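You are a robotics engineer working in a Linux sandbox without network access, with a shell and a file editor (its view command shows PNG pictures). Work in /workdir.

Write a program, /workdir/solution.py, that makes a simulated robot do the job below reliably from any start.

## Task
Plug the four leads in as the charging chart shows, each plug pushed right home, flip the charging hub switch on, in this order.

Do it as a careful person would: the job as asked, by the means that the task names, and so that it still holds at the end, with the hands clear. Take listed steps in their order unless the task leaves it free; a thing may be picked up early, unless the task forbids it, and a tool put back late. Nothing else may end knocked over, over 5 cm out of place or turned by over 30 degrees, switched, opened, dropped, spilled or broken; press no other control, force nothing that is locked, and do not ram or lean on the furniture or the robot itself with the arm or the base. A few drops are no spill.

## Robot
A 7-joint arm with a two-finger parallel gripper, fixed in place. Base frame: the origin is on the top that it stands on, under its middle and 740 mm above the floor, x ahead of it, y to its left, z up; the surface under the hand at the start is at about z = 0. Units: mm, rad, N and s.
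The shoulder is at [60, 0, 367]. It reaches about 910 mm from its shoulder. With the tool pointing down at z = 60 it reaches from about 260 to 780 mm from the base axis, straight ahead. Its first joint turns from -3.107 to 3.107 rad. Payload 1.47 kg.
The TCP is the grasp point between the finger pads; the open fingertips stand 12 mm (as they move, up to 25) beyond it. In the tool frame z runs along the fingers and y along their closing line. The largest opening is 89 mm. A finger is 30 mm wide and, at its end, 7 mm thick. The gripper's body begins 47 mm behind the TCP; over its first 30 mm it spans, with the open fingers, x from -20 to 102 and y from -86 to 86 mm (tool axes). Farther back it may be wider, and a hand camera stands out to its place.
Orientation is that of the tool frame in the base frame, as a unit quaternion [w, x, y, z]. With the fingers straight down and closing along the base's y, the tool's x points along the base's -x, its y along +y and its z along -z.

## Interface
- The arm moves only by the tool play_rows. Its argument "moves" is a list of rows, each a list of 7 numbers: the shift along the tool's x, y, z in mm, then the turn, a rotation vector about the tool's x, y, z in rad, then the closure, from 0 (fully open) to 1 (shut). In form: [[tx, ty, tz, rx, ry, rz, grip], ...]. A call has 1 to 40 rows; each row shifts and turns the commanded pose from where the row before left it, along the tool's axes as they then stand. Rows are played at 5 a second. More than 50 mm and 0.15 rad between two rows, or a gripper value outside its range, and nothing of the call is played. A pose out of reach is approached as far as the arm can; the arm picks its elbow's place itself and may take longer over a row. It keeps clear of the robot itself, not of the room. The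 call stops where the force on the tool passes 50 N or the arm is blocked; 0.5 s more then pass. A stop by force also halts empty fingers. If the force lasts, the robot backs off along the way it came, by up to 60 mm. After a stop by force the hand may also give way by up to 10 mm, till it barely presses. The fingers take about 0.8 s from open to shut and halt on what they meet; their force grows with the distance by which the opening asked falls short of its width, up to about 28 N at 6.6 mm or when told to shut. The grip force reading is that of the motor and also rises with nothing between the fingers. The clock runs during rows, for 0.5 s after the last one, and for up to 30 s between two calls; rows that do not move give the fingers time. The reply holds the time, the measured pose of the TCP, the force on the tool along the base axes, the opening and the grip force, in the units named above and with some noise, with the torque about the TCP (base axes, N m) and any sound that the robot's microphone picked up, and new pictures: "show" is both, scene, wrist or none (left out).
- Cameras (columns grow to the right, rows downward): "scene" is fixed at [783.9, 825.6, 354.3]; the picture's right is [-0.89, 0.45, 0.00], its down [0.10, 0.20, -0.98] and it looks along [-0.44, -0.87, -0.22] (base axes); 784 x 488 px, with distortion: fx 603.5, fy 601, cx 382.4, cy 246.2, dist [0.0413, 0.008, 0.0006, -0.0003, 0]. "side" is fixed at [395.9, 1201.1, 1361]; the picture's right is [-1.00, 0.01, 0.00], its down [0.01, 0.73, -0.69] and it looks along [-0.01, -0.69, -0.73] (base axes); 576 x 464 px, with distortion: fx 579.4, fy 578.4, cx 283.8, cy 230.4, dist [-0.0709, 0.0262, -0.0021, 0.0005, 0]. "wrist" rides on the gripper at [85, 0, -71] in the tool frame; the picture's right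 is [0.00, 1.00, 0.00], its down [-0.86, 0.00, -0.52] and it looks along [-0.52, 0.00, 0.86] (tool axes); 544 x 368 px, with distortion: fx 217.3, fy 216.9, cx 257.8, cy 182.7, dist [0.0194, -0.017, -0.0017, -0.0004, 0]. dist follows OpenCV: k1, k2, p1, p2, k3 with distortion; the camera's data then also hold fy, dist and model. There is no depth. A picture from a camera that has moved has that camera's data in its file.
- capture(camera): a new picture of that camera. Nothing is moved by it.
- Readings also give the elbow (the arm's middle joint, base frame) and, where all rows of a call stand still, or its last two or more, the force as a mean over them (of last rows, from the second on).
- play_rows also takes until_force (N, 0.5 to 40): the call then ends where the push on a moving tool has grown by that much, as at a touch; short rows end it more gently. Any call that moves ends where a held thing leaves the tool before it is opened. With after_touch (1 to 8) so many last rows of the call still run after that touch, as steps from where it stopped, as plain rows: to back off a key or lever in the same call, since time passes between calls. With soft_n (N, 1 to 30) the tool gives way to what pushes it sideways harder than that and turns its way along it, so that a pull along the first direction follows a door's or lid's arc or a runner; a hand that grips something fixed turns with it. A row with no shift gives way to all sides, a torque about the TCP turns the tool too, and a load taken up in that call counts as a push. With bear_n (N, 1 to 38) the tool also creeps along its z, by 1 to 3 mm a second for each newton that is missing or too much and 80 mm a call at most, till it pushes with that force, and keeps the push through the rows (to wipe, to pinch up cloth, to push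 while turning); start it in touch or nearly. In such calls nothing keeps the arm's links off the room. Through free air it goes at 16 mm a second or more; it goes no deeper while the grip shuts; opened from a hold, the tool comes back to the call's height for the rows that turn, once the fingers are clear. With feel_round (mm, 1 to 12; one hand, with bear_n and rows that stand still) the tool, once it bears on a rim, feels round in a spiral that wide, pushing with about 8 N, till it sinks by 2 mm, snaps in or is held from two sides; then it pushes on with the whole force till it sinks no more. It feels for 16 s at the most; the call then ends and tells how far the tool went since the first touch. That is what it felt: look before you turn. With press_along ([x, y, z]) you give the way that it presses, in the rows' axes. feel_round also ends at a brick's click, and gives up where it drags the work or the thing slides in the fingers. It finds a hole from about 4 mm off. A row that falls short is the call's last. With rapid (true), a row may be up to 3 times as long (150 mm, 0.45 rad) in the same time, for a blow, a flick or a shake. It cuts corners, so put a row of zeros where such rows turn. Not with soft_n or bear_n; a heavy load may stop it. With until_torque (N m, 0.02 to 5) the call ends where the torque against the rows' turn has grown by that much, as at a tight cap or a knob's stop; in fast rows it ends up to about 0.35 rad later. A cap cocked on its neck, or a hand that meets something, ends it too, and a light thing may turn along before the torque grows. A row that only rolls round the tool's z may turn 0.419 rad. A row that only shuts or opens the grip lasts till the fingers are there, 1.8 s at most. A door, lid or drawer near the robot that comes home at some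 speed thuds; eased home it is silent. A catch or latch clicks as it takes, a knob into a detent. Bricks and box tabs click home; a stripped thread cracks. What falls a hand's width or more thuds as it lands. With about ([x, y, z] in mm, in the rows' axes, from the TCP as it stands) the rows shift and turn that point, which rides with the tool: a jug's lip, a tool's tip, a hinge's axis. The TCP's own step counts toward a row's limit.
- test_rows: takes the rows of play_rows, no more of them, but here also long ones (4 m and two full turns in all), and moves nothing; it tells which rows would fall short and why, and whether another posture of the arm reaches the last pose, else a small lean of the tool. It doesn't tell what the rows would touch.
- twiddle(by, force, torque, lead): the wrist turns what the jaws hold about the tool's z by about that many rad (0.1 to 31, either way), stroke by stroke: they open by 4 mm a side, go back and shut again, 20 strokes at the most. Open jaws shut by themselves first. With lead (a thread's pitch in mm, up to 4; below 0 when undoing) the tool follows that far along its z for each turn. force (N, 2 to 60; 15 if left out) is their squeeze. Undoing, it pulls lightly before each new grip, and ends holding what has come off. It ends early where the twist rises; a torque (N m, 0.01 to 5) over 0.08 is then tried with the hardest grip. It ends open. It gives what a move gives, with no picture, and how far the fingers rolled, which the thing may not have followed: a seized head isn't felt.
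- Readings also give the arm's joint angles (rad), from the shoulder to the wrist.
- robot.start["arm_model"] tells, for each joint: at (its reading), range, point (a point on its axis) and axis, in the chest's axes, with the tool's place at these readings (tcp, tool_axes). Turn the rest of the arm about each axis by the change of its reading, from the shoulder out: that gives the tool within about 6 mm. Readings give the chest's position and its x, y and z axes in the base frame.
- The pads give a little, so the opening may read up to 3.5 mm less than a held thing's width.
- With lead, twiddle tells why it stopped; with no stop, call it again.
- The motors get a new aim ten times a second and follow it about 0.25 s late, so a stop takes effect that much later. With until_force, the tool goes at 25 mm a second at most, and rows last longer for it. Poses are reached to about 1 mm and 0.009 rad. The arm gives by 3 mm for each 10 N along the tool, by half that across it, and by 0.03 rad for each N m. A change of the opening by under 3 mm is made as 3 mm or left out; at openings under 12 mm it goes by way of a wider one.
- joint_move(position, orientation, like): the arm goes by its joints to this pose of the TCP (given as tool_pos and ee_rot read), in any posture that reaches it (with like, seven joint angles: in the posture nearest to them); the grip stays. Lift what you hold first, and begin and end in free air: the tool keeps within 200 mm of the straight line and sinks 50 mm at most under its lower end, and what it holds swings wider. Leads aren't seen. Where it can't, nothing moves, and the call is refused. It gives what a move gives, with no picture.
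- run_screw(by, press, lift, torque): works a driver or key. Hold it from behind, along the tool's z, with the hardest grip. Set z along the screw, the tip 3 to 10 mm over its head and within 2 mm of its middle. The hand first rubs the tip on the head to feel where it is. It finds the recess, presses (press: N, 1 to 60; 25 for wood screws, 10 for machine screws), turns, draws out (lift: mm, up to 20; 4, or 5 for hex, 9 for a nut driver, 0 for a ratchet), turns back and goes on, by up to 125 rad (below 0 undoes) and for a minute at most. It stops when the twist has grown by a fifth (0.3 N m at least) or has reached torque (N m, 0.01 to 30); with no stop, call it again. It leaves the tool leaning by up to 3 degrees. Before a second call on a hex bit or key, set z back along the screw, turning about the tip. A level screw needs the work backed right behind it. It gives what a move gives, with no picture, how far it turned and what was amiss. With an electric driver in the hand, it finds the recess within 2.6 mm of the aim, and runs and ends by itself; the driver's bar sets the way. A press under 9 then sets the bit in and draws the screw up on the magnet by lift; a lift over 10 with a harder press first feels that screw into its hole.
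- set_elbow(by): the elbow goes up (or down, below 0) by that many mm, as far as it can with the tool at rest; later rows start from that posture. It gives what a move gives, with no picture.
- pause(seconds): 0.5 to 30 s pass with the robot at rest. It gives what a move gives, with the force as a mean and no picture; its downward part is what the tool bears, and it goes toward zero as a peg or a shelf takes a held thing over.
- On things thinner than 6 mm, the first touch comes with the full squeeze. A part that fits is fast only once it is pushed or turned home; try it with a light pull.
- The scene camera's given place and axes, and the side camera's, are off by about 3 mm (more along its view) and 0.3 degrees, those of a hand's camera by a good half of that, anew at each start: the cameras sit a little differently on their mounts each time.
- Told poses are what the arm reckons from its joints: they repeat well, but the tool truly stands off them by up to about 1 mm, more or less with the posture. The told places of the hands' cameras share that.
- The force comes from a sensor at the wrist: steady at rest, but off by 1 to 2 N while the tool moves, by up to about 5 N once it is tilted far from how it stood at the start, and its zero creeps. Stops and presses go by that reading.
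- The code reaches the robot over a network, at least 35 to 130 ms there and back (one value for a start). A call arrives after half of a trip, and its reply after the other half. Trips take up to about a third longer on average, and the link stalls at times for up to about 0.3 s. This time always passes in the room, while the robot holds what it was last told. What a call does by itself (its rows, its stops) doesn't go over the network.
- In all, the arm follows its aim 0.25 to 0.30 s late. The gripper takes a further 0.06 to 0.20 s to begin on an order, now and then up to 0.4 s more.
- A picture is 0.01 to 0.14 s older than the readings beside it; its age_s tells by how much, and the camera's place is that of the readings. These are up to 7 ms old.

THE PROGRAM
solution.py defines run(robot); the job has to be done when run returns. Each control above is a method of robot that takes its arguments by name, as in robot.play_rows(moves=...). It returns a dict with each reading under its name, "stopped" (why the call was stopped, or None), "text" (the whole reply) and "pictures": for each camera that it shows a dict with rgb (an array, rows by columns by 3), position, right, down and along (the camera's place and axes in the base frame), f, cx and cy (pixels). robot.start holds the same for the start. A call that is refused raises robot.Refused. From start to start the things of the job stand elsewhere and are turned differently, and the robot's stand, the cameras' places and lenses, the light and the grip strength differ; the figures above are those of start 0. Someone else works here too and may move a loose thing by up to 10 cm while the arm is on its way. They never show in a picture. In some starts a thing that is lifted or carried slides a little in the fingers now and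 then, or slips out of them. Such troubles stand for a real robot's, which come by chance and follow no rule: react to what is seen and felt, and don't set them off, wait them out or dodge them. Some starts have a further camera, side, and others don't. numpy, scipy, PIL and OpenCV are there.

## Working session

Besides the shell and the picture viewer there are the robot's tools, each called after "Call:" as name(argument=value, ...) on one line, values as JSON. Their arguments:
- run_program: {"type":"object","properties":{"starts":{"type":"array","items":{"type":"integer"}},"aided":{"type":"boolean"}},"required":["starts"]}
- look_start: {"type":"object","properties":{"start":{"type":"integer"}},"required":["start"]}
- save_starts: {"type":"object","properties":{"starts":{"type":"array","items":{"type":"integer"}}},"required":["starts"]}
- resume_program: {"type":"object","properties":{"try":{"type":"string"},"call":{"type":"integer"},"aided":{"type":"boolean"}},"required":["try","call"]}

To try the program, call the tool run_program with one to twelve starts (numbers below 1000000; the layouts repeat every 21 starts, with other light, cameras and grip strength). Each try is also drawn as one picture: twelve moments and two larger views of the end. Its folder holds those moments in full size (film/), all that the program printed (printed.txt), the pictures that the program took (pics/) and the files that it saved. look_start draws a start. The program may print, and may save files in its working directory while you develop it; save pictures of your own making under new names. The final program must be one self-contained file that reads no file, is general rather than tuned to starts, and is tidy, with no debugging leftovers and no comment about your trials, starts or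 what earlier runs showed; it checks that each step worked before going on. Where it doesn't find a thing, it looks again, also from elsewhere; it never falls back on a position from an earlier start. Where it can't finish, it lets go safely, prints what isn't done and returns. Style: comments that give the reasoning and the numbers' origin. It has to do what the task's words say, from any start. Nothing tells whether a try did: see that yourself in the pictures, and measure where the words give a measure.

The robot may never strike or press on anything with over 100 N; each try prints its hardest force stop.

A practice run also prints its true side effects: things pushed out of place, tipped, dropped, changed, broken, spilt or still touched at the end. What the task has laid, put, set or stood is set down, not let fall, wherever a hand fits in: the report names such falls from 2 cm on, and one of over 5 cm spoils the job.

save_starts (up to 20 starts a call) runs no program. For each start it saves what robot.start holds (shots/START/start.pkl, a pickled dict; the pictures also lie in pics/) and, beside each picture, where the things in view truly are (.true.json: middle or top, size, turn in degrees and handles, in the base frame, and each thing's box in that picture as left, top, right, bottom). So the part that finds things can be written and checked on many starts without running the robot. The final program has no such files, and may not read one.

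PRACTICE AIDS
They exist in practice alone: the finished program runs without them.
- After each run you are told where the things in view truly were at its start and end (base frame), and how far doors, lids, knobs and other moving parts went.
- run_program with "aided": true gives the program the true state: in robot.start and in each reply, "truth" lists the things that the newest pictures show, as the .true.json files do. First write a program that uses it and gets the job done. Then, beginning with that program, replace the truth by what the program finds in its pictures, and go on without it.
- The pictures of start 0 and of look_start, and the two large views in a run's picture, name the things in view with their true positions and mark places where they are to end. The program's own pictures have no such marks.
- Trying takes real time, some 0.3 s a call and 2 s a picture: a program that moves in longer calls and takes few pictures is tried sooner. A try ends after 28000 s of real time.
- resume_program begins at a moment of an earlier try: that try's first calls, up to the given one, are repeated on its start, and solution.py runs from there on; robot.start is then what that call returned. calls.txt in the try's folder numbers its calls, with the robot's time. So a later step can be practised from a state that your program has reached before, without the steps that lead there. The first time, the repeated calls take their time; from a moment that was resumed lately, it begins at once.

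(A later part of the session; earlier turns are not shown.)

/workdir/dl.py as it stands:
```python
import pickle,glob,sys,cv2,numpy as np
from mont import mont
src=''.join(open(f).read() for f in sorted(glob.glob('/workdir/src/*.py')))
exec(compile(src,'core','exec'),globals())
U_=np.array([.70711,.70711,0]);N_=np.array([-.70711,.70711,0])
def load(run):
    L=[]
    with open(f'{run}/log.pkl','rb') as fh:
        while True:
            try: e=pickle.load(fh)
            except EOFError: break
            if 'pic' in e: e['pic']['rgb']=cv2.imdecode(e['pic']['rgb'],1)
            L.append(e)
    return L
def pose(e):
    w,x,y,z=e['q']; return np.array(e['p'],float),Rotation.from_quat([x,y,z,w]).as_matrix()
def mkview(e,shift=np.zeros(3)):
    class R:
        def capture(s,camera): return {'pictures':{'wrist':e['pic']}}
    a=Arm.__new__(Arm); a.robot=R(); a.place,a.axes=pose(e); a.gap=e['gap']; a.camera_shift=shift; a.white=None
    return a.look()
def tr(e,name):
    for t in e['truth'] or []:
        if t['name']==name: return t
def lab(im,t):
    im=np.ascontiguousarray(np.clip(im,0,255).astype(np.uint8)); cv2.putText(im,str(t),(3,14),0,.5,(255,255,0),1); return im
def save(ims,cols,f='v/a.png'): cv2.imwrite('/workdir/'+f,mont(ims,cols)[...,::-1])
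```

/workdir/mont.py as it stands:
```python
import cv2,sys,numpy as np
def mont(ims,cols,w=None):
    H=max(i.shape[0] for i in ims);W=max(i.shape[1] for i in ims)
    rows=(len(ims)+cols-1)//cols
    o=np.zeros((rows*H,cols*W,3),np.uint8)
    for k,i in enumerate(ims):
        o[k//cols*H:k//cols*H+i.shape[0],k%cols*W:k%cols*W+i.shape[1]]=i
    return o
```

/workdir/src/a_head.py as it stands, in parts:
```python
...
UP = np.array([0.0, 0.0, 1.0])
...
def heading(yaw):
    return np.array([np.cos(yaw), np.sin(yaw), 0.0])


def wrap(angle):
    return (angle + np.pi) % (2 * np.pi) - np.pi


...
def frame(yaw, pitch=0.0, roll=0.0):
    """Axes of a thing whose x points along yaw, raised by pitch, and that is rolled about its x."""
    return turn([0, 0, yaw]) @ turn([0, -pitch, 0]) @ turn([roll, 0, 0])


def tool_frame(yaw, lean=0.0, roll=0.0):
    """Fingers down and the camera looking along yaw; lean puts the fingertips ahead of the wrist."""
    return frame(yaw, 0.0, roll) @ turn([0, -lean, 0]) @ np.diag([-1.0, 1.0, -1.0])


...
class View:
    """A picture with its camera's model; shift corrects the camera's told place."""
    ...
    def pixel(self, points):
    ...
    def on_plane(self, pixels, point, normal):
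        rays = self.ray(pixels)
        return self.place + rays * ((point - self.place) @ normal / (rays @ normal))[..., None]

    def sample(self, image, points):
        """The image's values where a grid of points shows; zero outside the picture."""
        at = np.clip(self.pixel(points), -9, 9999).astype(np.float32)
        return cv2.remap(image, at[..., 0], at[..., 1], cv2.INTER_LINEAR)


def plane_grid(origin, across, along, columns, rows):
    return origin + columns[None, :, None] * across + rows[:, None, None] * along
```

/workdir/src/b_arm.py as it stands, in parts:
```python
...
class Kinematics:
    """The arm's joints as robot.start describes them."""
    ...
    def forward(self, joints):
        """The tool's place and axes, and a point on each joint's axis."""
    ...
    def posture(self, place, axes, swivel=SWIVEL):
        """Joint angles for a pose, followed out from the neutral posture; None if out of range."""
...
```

View /workdir/v/a.png

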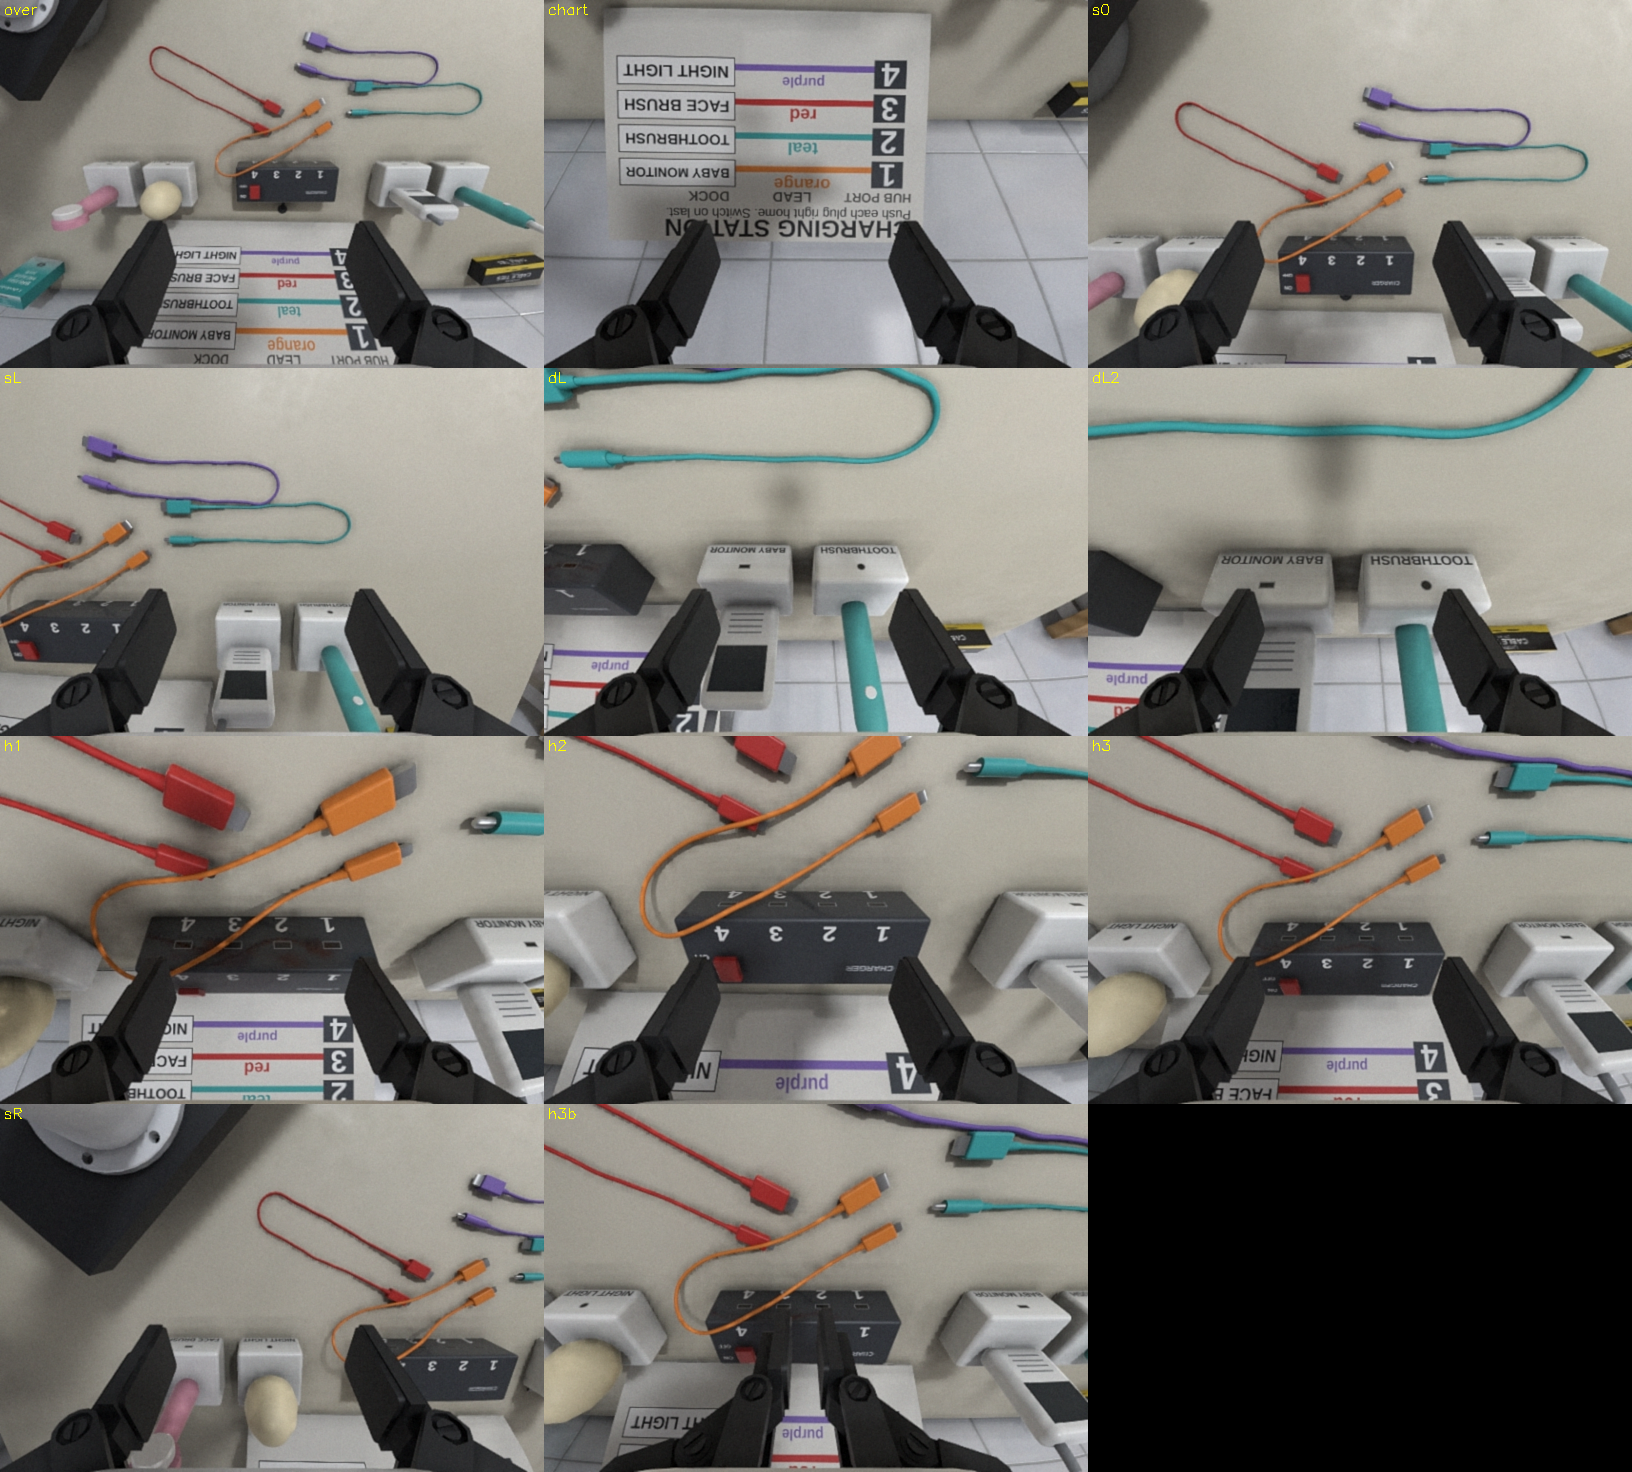

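```bash
cd /workdir; cat > m6.py <<'E'
from dl import *
for s in (11,14):
    L=load(f'runs/006_start{s}'); sw=np.array([t for ee in L for t in ee['truth'] if 'switch' in t['name']][0]['centre']); sw[2]=0
    V={e['tag']:mkview(e) for e in L}
    for z0,z1 in ((50,90),(80,120),(110,150)):
        best=[]
        for n in range(-20,45,1):
            g=plane_grid(sw+n*N_,U_,UP,np.arange(258,312,.5),np.arange(z0,z1,.5))
            a,b=[V[t].sample(V[t].rgb,g).mean(2) for t in ('dL','sL')]
            best.append((round(float(np.corrcoef(a.ravel(),b.ravel())[0,1]),2),n))
        print(s,z0,z1,max(best))
d=pickle.load(open('shots/0/start.pkl','rb')); k=Kinematics(d); print(k.limits)
import time
k.limits[6]=[-9,9]
for p in ((400,100,60),(350,-100,60),(550,300,60),(300,250,60)):
    for sw in (-.5,0,.55,.9,1.2):
        t=time.time();q=k.posture(np.array(p,float),tool_frame(np.radians(45),.15),sw); print(p,sw,None if q is None else (q.round(2),k.forward(q)[2][3].round()),round(time.time()-t,2))
E
python3 m6.py
```

```text
11 50 90 (0.81, 8)
11 80 120 (0.95, 8)
11 110 150 (0.88, 8)
14 50 90 (0.79, 10)
14 80 120 (0.95, 9)
14 110 150 (0.93, 9)
[[-3.05433  3.05433]
 [-2.02458  2.05949]
 [-3.05433  3.05433]
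 [-0.05236  3.15905]
 [-3.05433  3.05433]
 [-1.65806  3.10669]
 [-3.05433  3.05433]]
(400, 100, 60) -0.5 (array([ 1.44,  0.61, -0.96,  2.58,  1.55,  0.51, -4.82]), array([128., 185., 590.])) 0.04
(400, 100, 60) 0 None 0.05
(400, 100, 60) 0.55 (array([ 2.16, -0.67, -2.19,  2.58, -1.5 ,  0.41, -2.63]), array([ 210., -147.,  578.])) 0.03
(400, 100, 60) 0.9 (array([ 1.93, -0.97, -1.98,  2.58, -1.64,  0.73, -2.62]), array([ 195., -221.,  515.])) 0.03
(400, 100, 60) 1.2 (array([ 1.81, -1.25, -1.88,  2.59, -1.74,  1.  , -2.66]), array([ 177., -263.,  444.])) 0.03
(350, -100, 60) -0.5 (array([ 0.91,  0.57, -1.06,  2.69,  1.53,  0.6 , -5.46]), array([206., 113., 601.])) 0.04
(350, -100, 60) 0 (array([-0.21,  0.25,  0.  ,  2.74,  1.11,  0.14, -5.24]), array([182., -26., 638.])) 0.05
(350, -100, 60) 0.55 (array([ 1.39, -0.64, -2.14,  2.7 , -1.4 ,  0.38, -3.39]), array([  68., -203.,  585.])) 0.04
(350, -100, 60) 0.9 (array([ 1.17, -0.95, -1.96,  2.69, -1.57,  0.71, -3.35]), array([   6., -250.,  520.])) 0.03
(350, -100, 60) 1.2 (array([ 1.05, -1.23, -1.89,  2.7 , -1.67,  0.98, -3.36]), array([ -37., -269.,  448.])) 0.03
(550, 300, 60) -0.5 None 0.04
(550, 300, 60) 0 None 0.04
(550, 300, 60) 0.55 (array([ 3.  , -0.91, -2.43,  1.86, -0.97,  0.59, -2.77]), array([318.,  -2., 516.])) 0.04
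(550, 300, 60) 0.9 (array([ 2.78, -1.14, -2.12,  1.83, -1.3 ,  0.84, -2.64]), array([336., -56., 465.])) 0.03
(550, 300, 60) 1.2 (array([ 2.67, -1.36, -1.91,  1.82, -1.52,  1.06, -2.61]), array([341., -87., 411.])) 0.03
(300, 250, 60) -0.5 (array([ 2.03,  0.61, -0.95,  2.61,  1.59,  0.42, -4.27]), array([ 13., 193., 589.])) 0.04
(300, 250, 60) 0 (array([ 0.82,  0.31,  0.  ,  2.78,  0.06, -0.1 , -3.16]), array([154., 102., 631.])) 0.04
(300, 250, 60) 0.55 (array([ 2.68, -0.65, -2.15,  2.61, -1.61,  0.48, -1.96]), array([259., -49., 583.])) 0.03
(300, 250, 60) 0.9 (array([ 2.46, -0.96, -1.95,  2.62, -1.72,  0.8 , -2.  ]), array([ 286., -121.,  519.])) 0.03
(300, 250, 60) 1.2 (array([ 2.35, -1.24, -1.86,  2.63, -1.81,  1.07, -2.06]), array([ 293., -166.,  448.])) 0.03
```

```bash
cd /workdir; cat > m7.py <<'E'
from dl import *
def chroma(rgb,white):
    r=rgb/white; return ((r[...,0]-(r[...,1]+r[...,2])/2)+.866j*(r[...,1]-r[...,2]))/(r.mean(-1)+.1), r.mean(-1)
import json,collections
D=collections.defaultdict(list)
for s in range(40):
    d=pickle.load(open(f'shots/{s}/start.pkl','rb')); v=View(d['pictures']['wrist']); T=json.load(open(glob.glob(f'shots/{s}/pics/*wrist.true.json')[0]))
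    T=T if isinstance(T,list) else T.get('things',T)
    w=np.median(v.rgb[:200].reshape(-1,3),0); c,m=chroma(v.rgb,w)
    for t in T:
        if 'wide' in t['name']:
            x,y=v.pixel(np.array(t['centre'],float)+[0,0,4]).round().astype(int)
            if 3<x<540 and 3<y<220:
                k=np.median(c[y-1:y+2,x-1:x+2].real)+1j*np.median(c[y-1:y+2,x-1:x+2].imag); D[t['name']].append((np.degrees(np.angle(k)),abs(k),m[y,x]))
    D['white'].append(w); D['tabsat'].append((np.percentile(abs(c[:200]),50),np.percentile(abs(c[:200]),90),0))
for k,v in D.items(): print(k,len(v),np.percentile(v,[3,50,97],axis=0).T.round(2).tolist())
for s in (4,5,11,13,14,1,6,19):
    L=load(f'runs/006_start{s}'); print(s,[np.median(e['pic']['rgb'][:150].reshape(-1,3),0).astype(int).tolist() for e in L if e['tag'] in('over','s0','dL','h1','sR')])
E
python3 m7.py
```

```text
teal wide plug 38 [[-175.07, -173.62, -171.25], [0.48, 0.66, 0.69], [0.63, 0.68, 0.9]]
orange wide plug 35 [[19.66, 25.23, 26.63], [0.37, 0.81, 0.88], [0.67, 0.73, 1.1]]
purple wide plug 39 [[-111.66, -107.06, -105.47], [0.35, 0.5, 0.54], [0.64, 0.75, 1.09]]
red wide plug 39 [[-2.35, -0.65, 1.67], [0.7, 1.03, 1.08], [0.42, 0.49, 0.69]]
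white 40 [[146.0, 167.0, 207.79], [135.34, 155.5, 193.45], [118.51, 141.0, 171.64]]
tabsat 40 [[0.01, 0.02, 0.04], [0.04, 0.08, 0.11], [0.0, 0.0, 0.0]]
4 [[195, 174, 151], [212, 190, 167], [185, 166, 144], [184, 163, 143]]
5 [[138, 133, 120], [180, 175, 160], [142, 133, 121], [152, 148, 135]]
11 [[164, 160, 150], [181, 178, 168], [187, 184, 171], [165, 156, 147], [149, 145, 138]]
13 [[192, 183, 163], [183, 175, 157], [187, 179, 159], [184, 176, 156], [168, 159, 142]]
14 [[181, 165, 140], [203, 186, 158], [182, 167, 140], [179, 163, 138], [161, 145, 123]]
1 [[195, 170, 144], [221, 194, 165], [215, 189, 160], [188, 164, 139], [198, 173, 147]]
6 [[157, 140, 125], [172, 153, 137], [166, 148, 132], [159, 141, 126], [162, 143, 128]]
19 [[170, 166, 151], [176, 173, 158], [167, 164, 149], [155, 149, 135], [142, 139, 128]]
```

```bash
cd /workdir
cat > src/c_plugs.py <<'E'


# ---------------------------------------------------------------- plugs and leads in pictures

BODY = 30.0             # a plug's body is this long; 10 of strain relief follow, then the cable
CABLE = 4.0             # the cable's thickness


class Shape:
    """A kind of plug. Its frame lies in the body's front face, x along the tip, y across the flat."""

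    def __init__(self, name, width, height, tip, tip_width, tip_height):
        self.name, self.width, self.height, self.tip = name, width, height, tip
        self.round = width == height
        self.parts = [self.prism(-BODY, 0, width, height, self.round),
                      np.r_[self.prism(-BODY, -BODY, 7, 7, True), self.prism(-BODY - 10, -BODY - 10, 4.5, 4.5, True)],
                      self.prism(0, tip, tip_width, tip_height, self.round)]

    @staticmethod
    def prism(back, front, width, height, rounded):
        angles = np.arange(12) * np.pi / 6
        ring = np.c_[np.cos(angles), np.sin(angles)] if rounded else np.array([[1, 1], [1, -1], [-1, -1], [-1, 1]])
        return np.array([[x, y * width / 2, z * height / 2] for x in (back, front) for y, z in ring])

    def rest(self, roll):
        """The height of the axis when the plug lies on the table, rolled about that axis."""
        if self.round:
            return self.height / 2
        return (self.height * abs(np.cos(roll)) + self.width * abs(np.sin(roll))) / 2


# Sizes as measured in close pictures.
WIDE = Shape("wide", 17.0, 10.0, 9.0, 12.0, 4.5)
NARROW = Shape("narrow", 14.0, 9.0, 6.5, 8.5, 3.0)
ROUND = Shape("round", 11.0, 11.0, 10.0, 5.5, 5.5)


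def chroma(rgb, white):
    """Colour as a complex number: its angle is the hue, which shade and blur leave alone."""
    r = rgb / white
    return (r[..., 0] - (r[..., 1] + r[..., 2]) / 2 + 0.866j * (r[..., 1] - r[..., 2])) / (r.mean(-1) + 0.1)


def paint(view, white, colours):
    """Gives the view one layer for each lead colour: how far each pixel is covered by it."""
    tint = chroma(cv2.GaussianBlur(view.rgb, (0, 0), 0.5), white)
    apart = np.array([np.abs(np.angle(tint / colour)) for colour in colours])
    nearest = apart.argmin(0)
    # Highlights keep about half of a lead's saturation; the table shows less than a tenth.
    view.layers = [(np.clip((np.abs(tint) / abs(colour) - 0.2) / 0.35, 0, 1)
                    * (nearest == k) * (apart[k] < 0.45) * view.free).astype(np.float32)
                   for k, colour in enumerate(colours)]
    view.leads = np.max(view.layers, 0)


def inside(outline, pixels):
    """How many pixels deep each pixel lies inside the convex hull of the outline's points."""
    hull = outline[cv2.convexHull(outline.astype(np.float32), returnPoints=False)[:, 0]]
    edges = np.roll(hull, -1, 0) - hull
    normals = np.c_[-edges[:, 1], edges[:, 0]] / (np.linalg.norm(edges, axis=1)[:, None] + 1e-9)
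    return (pixels @ normals.T - (hull * normals).sum(1)).min(1)


class Plug:
    """A plug's pose; misfit tells how badly its outline matched the pictures (0 is perfect)."""

    def __init__(self, colour, shape, place, yaw, pitch=0.0, roll=0.0):
        self.colour, self.shape, self.place = colour, shape, np.asarray(place, float)
        self.yaw, self.pitch, self.roll = yaw, pitch, roll
        self.axes = frame(yaw, pitch, roll)
        self.middle = self.at(-BODY / 2)
        self.misfit = np.inf

    def at(self, x, y=0.0):
        return self.place + x * self.axes[:, 0] + y * self.axes[:, 1]

    def depth(self, view, pixels, part):
        return inside(view.pixel(self.shape.parts[part] @ self.axes.T + self.place), pixels)

    def cover(self, view, pixels, blur):
        """How far the plug's coloured parts would cover these pixels."""
        depth = np.maximum(self.depth(view, pixels, 0), self.depth(view, pixels, 1))
        if (view.place - self.place) @ self.axes[:, 0] > 0:     # seen from ahead, the metal tip hides some
            depth = np.minimum(depth, -self.depth(view, pixels, 2))
        return 0.5 + 0.5 * np.tanh((depth + 0.1) / blur)

    def window(self, view, margin):
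        """The pixels round the plug, and what they show: its colour's cover and a weight."""
        scale = view.focal[0] / np.linalg.norm(self.middle - view.place)
        outline = view.pixel(np.concatenate(self.shape.parts[:2]) @ self.axes.T + self.place)
        low = np.maximum(outline.min(0) - margin * scale, 0).astype(int)
        high = np.minimum(outline.max(0) + margin * scale, np.array(view.free.shape[::-1]) - 1).astype(int)
        pixels = np.stack(np.meshgrid(np.arange(low[0], high[0] + 1), np.arange(low[1], high[1] + 1)), -1).reshape(-1, 2)
        pixels = pixels[inside(outline, pixels) > -margin * scale]
        column, row = pixels.T
        own = view.layers[self.colour][row, column]
        others = ndimage.grey_dilation(view.leads - view.layers[self.colour], 3)[row, column]
        return pixels.astype(float), own, view.free[row, column] * (1 - others) / scale

    def fitted(self, views, table=None):
        """The pose that best explains the outline. With the table's height given, it lies flat on it."""
        def posed(v):
            if table is None:
                pitch, roll, z = v[3], v[4], v[5]
            else:
                pitch, roll, z = 0.0, self.roll, table + self.shape.rest(self.roll)
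            middle = np.array([v[0], v[1], z])
            return Plug(self.colour, self.shape, middle + BODY / 2 * frame(v[2], pitch)[:, 0], v[2], pitch, roll)

        def misses(v, windows, blur):
            plug = posed(v)
            parts = [(plug.cover(view, pixels, blur) - own) * weight for view, (pixels, own, weight) in zip(views, windows)]
            return np.concatenate(parts + [(v - first) * hold])

        first = np.r_[self.middle[:2], self.yaw, self.pitch, self.roll, self.middle[2]][:6 if table is None else 3]
        hold = np.array([0.02, 0.02, 0.3, 2.0, 2.0, 0.1])[:len(first)]      # a weak pull toward the first guess
        steps = np.array([1, 1, 0.05, 0.05, 0.1, 1])[:len(first)]
        v = first
        for margin, blur in ((7, 1.8), (4, 0.8)):
            windows = [posed(v).window(view, margin) for view in views]
            v = least_squares(misses, v, args=(windows, blur), x_scale=steps, max_nfev=12, ftol=1e-3).x
        plug = posed(v)
        wrong = area = 0.0
        for view in views:
            pixels, own, weight = plug.window(view, 3)
            cover = plug.cover(view, pixels, 0.8)
            wrong += ((cover - own) ** 2) @ weight ** 2
            area += cover @ weight ** 2
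        whole = len(views) * BODY * self.shape.width
        plug.misfit = (wrong + 0.3 * max(0.0, 0.9 * whole - area)) / whole    # what is hidden counts a little
        return plug


def spot_plugs(view, colour, shape, table, usable, count=3):
    """Rough poses of plugs of one colour and shape that lie on the table, by a template on its plane."""
    cell = 1.5
    steps = np.arange(-400, 400, cell)
    centre = view.on_plane(view.centre, table * UP, UP)
    grid = plane_grid(np.r_[(centre[:2] + view.place[:2]) / 2, table + shape.height / 2], heading(0), heading(np.pi / 2), steps, steps)
    own = view.sample(view.layers[colour], grid) * usable(grid)
    rows, columns = np.nonzero(ndimage.uniform_filter(own, 6) > 0.55)
    if not len(rows):
        return []
    crop = np.s_[max(rows.min() - 25, 0):rows.max() + 25, max(columns.min() - 25, 0):columns.max() + 25]
    own, grid = own[crop], grid[crop]
    x, y = np.meshgrid(*[np.arange(-22, 23) * cell] * 2)
    yaws = np.arange(36) * np.pi / 18
    scores = []
    for yaw in yaws:
        along, across = x * np.cos(yaw) + y * np.sin(yaw), np.abs(y * np.cos(yaw) - x * np.sin(yaw))
        body = (np.abs(along) < BODY / 2) & (across < shape.width / 2)
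        tail = (along <= -BODY / 2) & (along > -BODY / 2 - 14) & (across < 3)
        rim = (np.abs(along) < BODY / 2 + 7) & (across < shape.width / 2 + 5) & ~body & ~tail
        scores.append(cv2.filter2D(own, -1, ((1.0 * body + 1.0 * tail - 0.8 * rim) / (body | tail).sum()).astype(np.float32)))
    best, turned = np.max(scores, 0), np.argmax(scores, 0)
    peaks = np.argwhere((best == ndimage.maximum_filter(best, 13)) & (best > 0.35))
    peaks = sorted(map(tuple, peaks), key=lambda peak: -best[peak])[:count]
    return [Plug(colour, shape, grid[peak] + BODY / 2 * heading(yaws[turned[peak]]), yaws[turned[peak]]) for peak in peaks]
E
cat > p1.py <<'E'
from dl import *
import time
COL=[.85*np.exp(1j*np.radians(25)),.67*np.exp(1j*np.radians(-173.6)),1.05*np.exp(1j*np.radians(-.6)),.51*np.exp(1j*np.radians(-107))]
NAMES=['orange','teal','red','purple']
def tplug(t):
    sh={'wide':WIDE,'narrow':NARROW,'round':ROUND}[t['name'].split()[1]]; yaw=np.radians(t['yaw']+90)
    return Plug(NAMES.index(t['name'].split()[0]),sh,np.array(t['centre'],float)+{'wide':15.5,'narrow':17,'round':15}[sh.name]*heading(yaw),yaw)
def draw(im,v,p,col=(255,255,0),k=1):
    for part in p.shape.parts:
        o=v.pixel(part@p.axes.T+p.place); cv2.polylines(im,[cv2.convexHull(((o+.5)*k*8-4).astype(np.int32))],True,col,1,cv2.LINE_AA,3)
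if __name__=='__main__':
  for s in (4,5,11,13,14,1,6,19):
    L=load(f'runs/006_start{s}'); sw=np.array([t for ee in L for t in ee['truth'] if 'switch' in t['name']][0]['centre']); sw[2]=0
    e=L[0]; v=mkview(e); w=np.median(v.rgb[:150].reshape(-1,3),0); paint(v,w,COL); t0=time.time(); out=[]
    for t in e['truth']:
        if 'plug' in t['name']:
            T=tplug(t); c=[p.fitted([v],0) for p in spot_plugs(v,T.colour,T.shape,0,lambda g:(g-sw)@N_>48)]
            c.sort(key=lambda p:p.misfit)
            if not c: out.append('none'); continue
            p=c[0]; out.append(f"{t['name'][0]}{T.shape.name[0]} {np.linalg.norm(p.place-T.place):.0f} {np.degrees(wrap(p.yaw-T.yaw)):.0f} {p.misfit:.2f}/{c[1].misfit if len(c)>1 else 9:.2f}")
    print(s,round(time.time()-t0,1),' | '.join(out))
E
python3 p1.py
```

```text
4 0.7 tw 2 1 0.16/0.59 | tr 3 0 0.07/0.43 | ow 2 -0 0.07/0.21 | on 4 0 0.07/0.16 | pw 1 0 0.15/0.60 | pr 2 -0 0.15/0.56 | rw 3 -1 0.04/0.16 | rn 3 -1 0.05/0.10
5 0.7 tw 2 0 0.15/0.84 | tr 1 -0 0.13/0.67 | ow 2 -1 0.12/0.35 | on 2 -0 0.11/0.19 | none | none | rw 49 -4 0.08/0.14 | rn 3 -1 0.04/0.09
11 0.8 tw 6 -0 0.12/0.43 | tr 7 -0 0.10/0.38 | ow 4 -0 0.05/0.19 | on 4 -0 0.06/0.13 | pw 6 0 0.11/0.53 | pr 6 0 0.08/0.51 | rw 3 -1 0.04/0.08 | rn 4 -1 0.04/0.13
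13 0.6 tw 2 1 0.09/0.45 | tr 3 -1 0.05/0.29 | ow 2 -0 0.05/0.10 | on 2 -0 0.04/0.15 | pw 2 -0 0.08/0.39 | pr 1 -0 0.05/0.47 | rw 2 1 0.09/0.25 | rn 46 0 0.05/0.13
14 0.7 tw 3 -1 0.05/0.38 | tr 3 -1 0.05/0.35 | ow 3 0 0.10/0.12 | on 4 -0 0.11/0.25 | pw 3 0 0.05/0.32 | pr 3 -1 0.04/0.41 | rw 3 1 0.09/0.23 | rn 46 0 0.05/0.11
1 0.7 tw 2 1 0.07/0.33 | tr 2 0 0.06/0.39 | ow 3 -1 0.08/0.09 | on 3 -1 0.08/0.25 | pw 2 1 0.09/0.45 | pr 1 -0 0.08/0.47 | rw 2 0 0.07/0.19 | rn 43 -0 0.06/0.07
6 0.7 tw 2 -1 0.08/0.42 | tr 2 0 0.08/0.37 | ow 1 0 0.07/0.14 | on 2 0 0.08/0.19 | pw 1 1 0.07/0.46 | pr 3 1 0.06/0.41 | rw 2 -0 0.06/0.20 | rn 46 -1 0.07/0.08
19 0.7 tw 3 1 0.09/0.43 | tr 1 0 0.07/0.46 | ow 3 0 0.05/0.15 | on 3 1 0.05/0.16 | pw 2 1 0.03/0.66 | pr 1 0 0.09/0.25 | rw 2 0 0.13/0.22 | rn 44 1 0.08/0.08
```

```bash
cd /workdir; cat > p2.py <<'E'
from p1 import *
ims=[]
for s,tag in ((13,'over'),(13,'h3'),(5,'over'),(1,'h3')):
    L=load(f'runs/006_start{s}'); e=[e for e in L if e['tag']==tag][0]; v=mkview(e); w=np.median(v.rgb[:150].reshape(-1,3),0); paint(v,w,COL)
    im=cv2.resize(v.rgb,None,fx=3,fy=3,interpolation=cv2.INTER_CUBIC).clip(0,255).astype(np.uint8); la=cv2.resize(np.dstack([v.layers[2]+v.layers[0]+v.layers[3]*.6,v.layers[1]+v.layers[0]*.6,v.layers[1]+v.layers[3]])*255,None,fx=3,fy=3,interpolation=cv2.INTER_NEAREST).clip(0,255).astype(np.uint8)
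    for t in e['truth']:
        if 'plug' in t['name']:
            try: p=tplug(t).fitted([v],0)
            except Exception as x: continue
            draw(im,v,p,k=3); draw(la,v,p,k=3)
    c=np.s_[0:420,450:1400]
    ims+=[im[c],la[c]]
save(ims,2)
E
python3 p2.py
```

```text
(no output)
```

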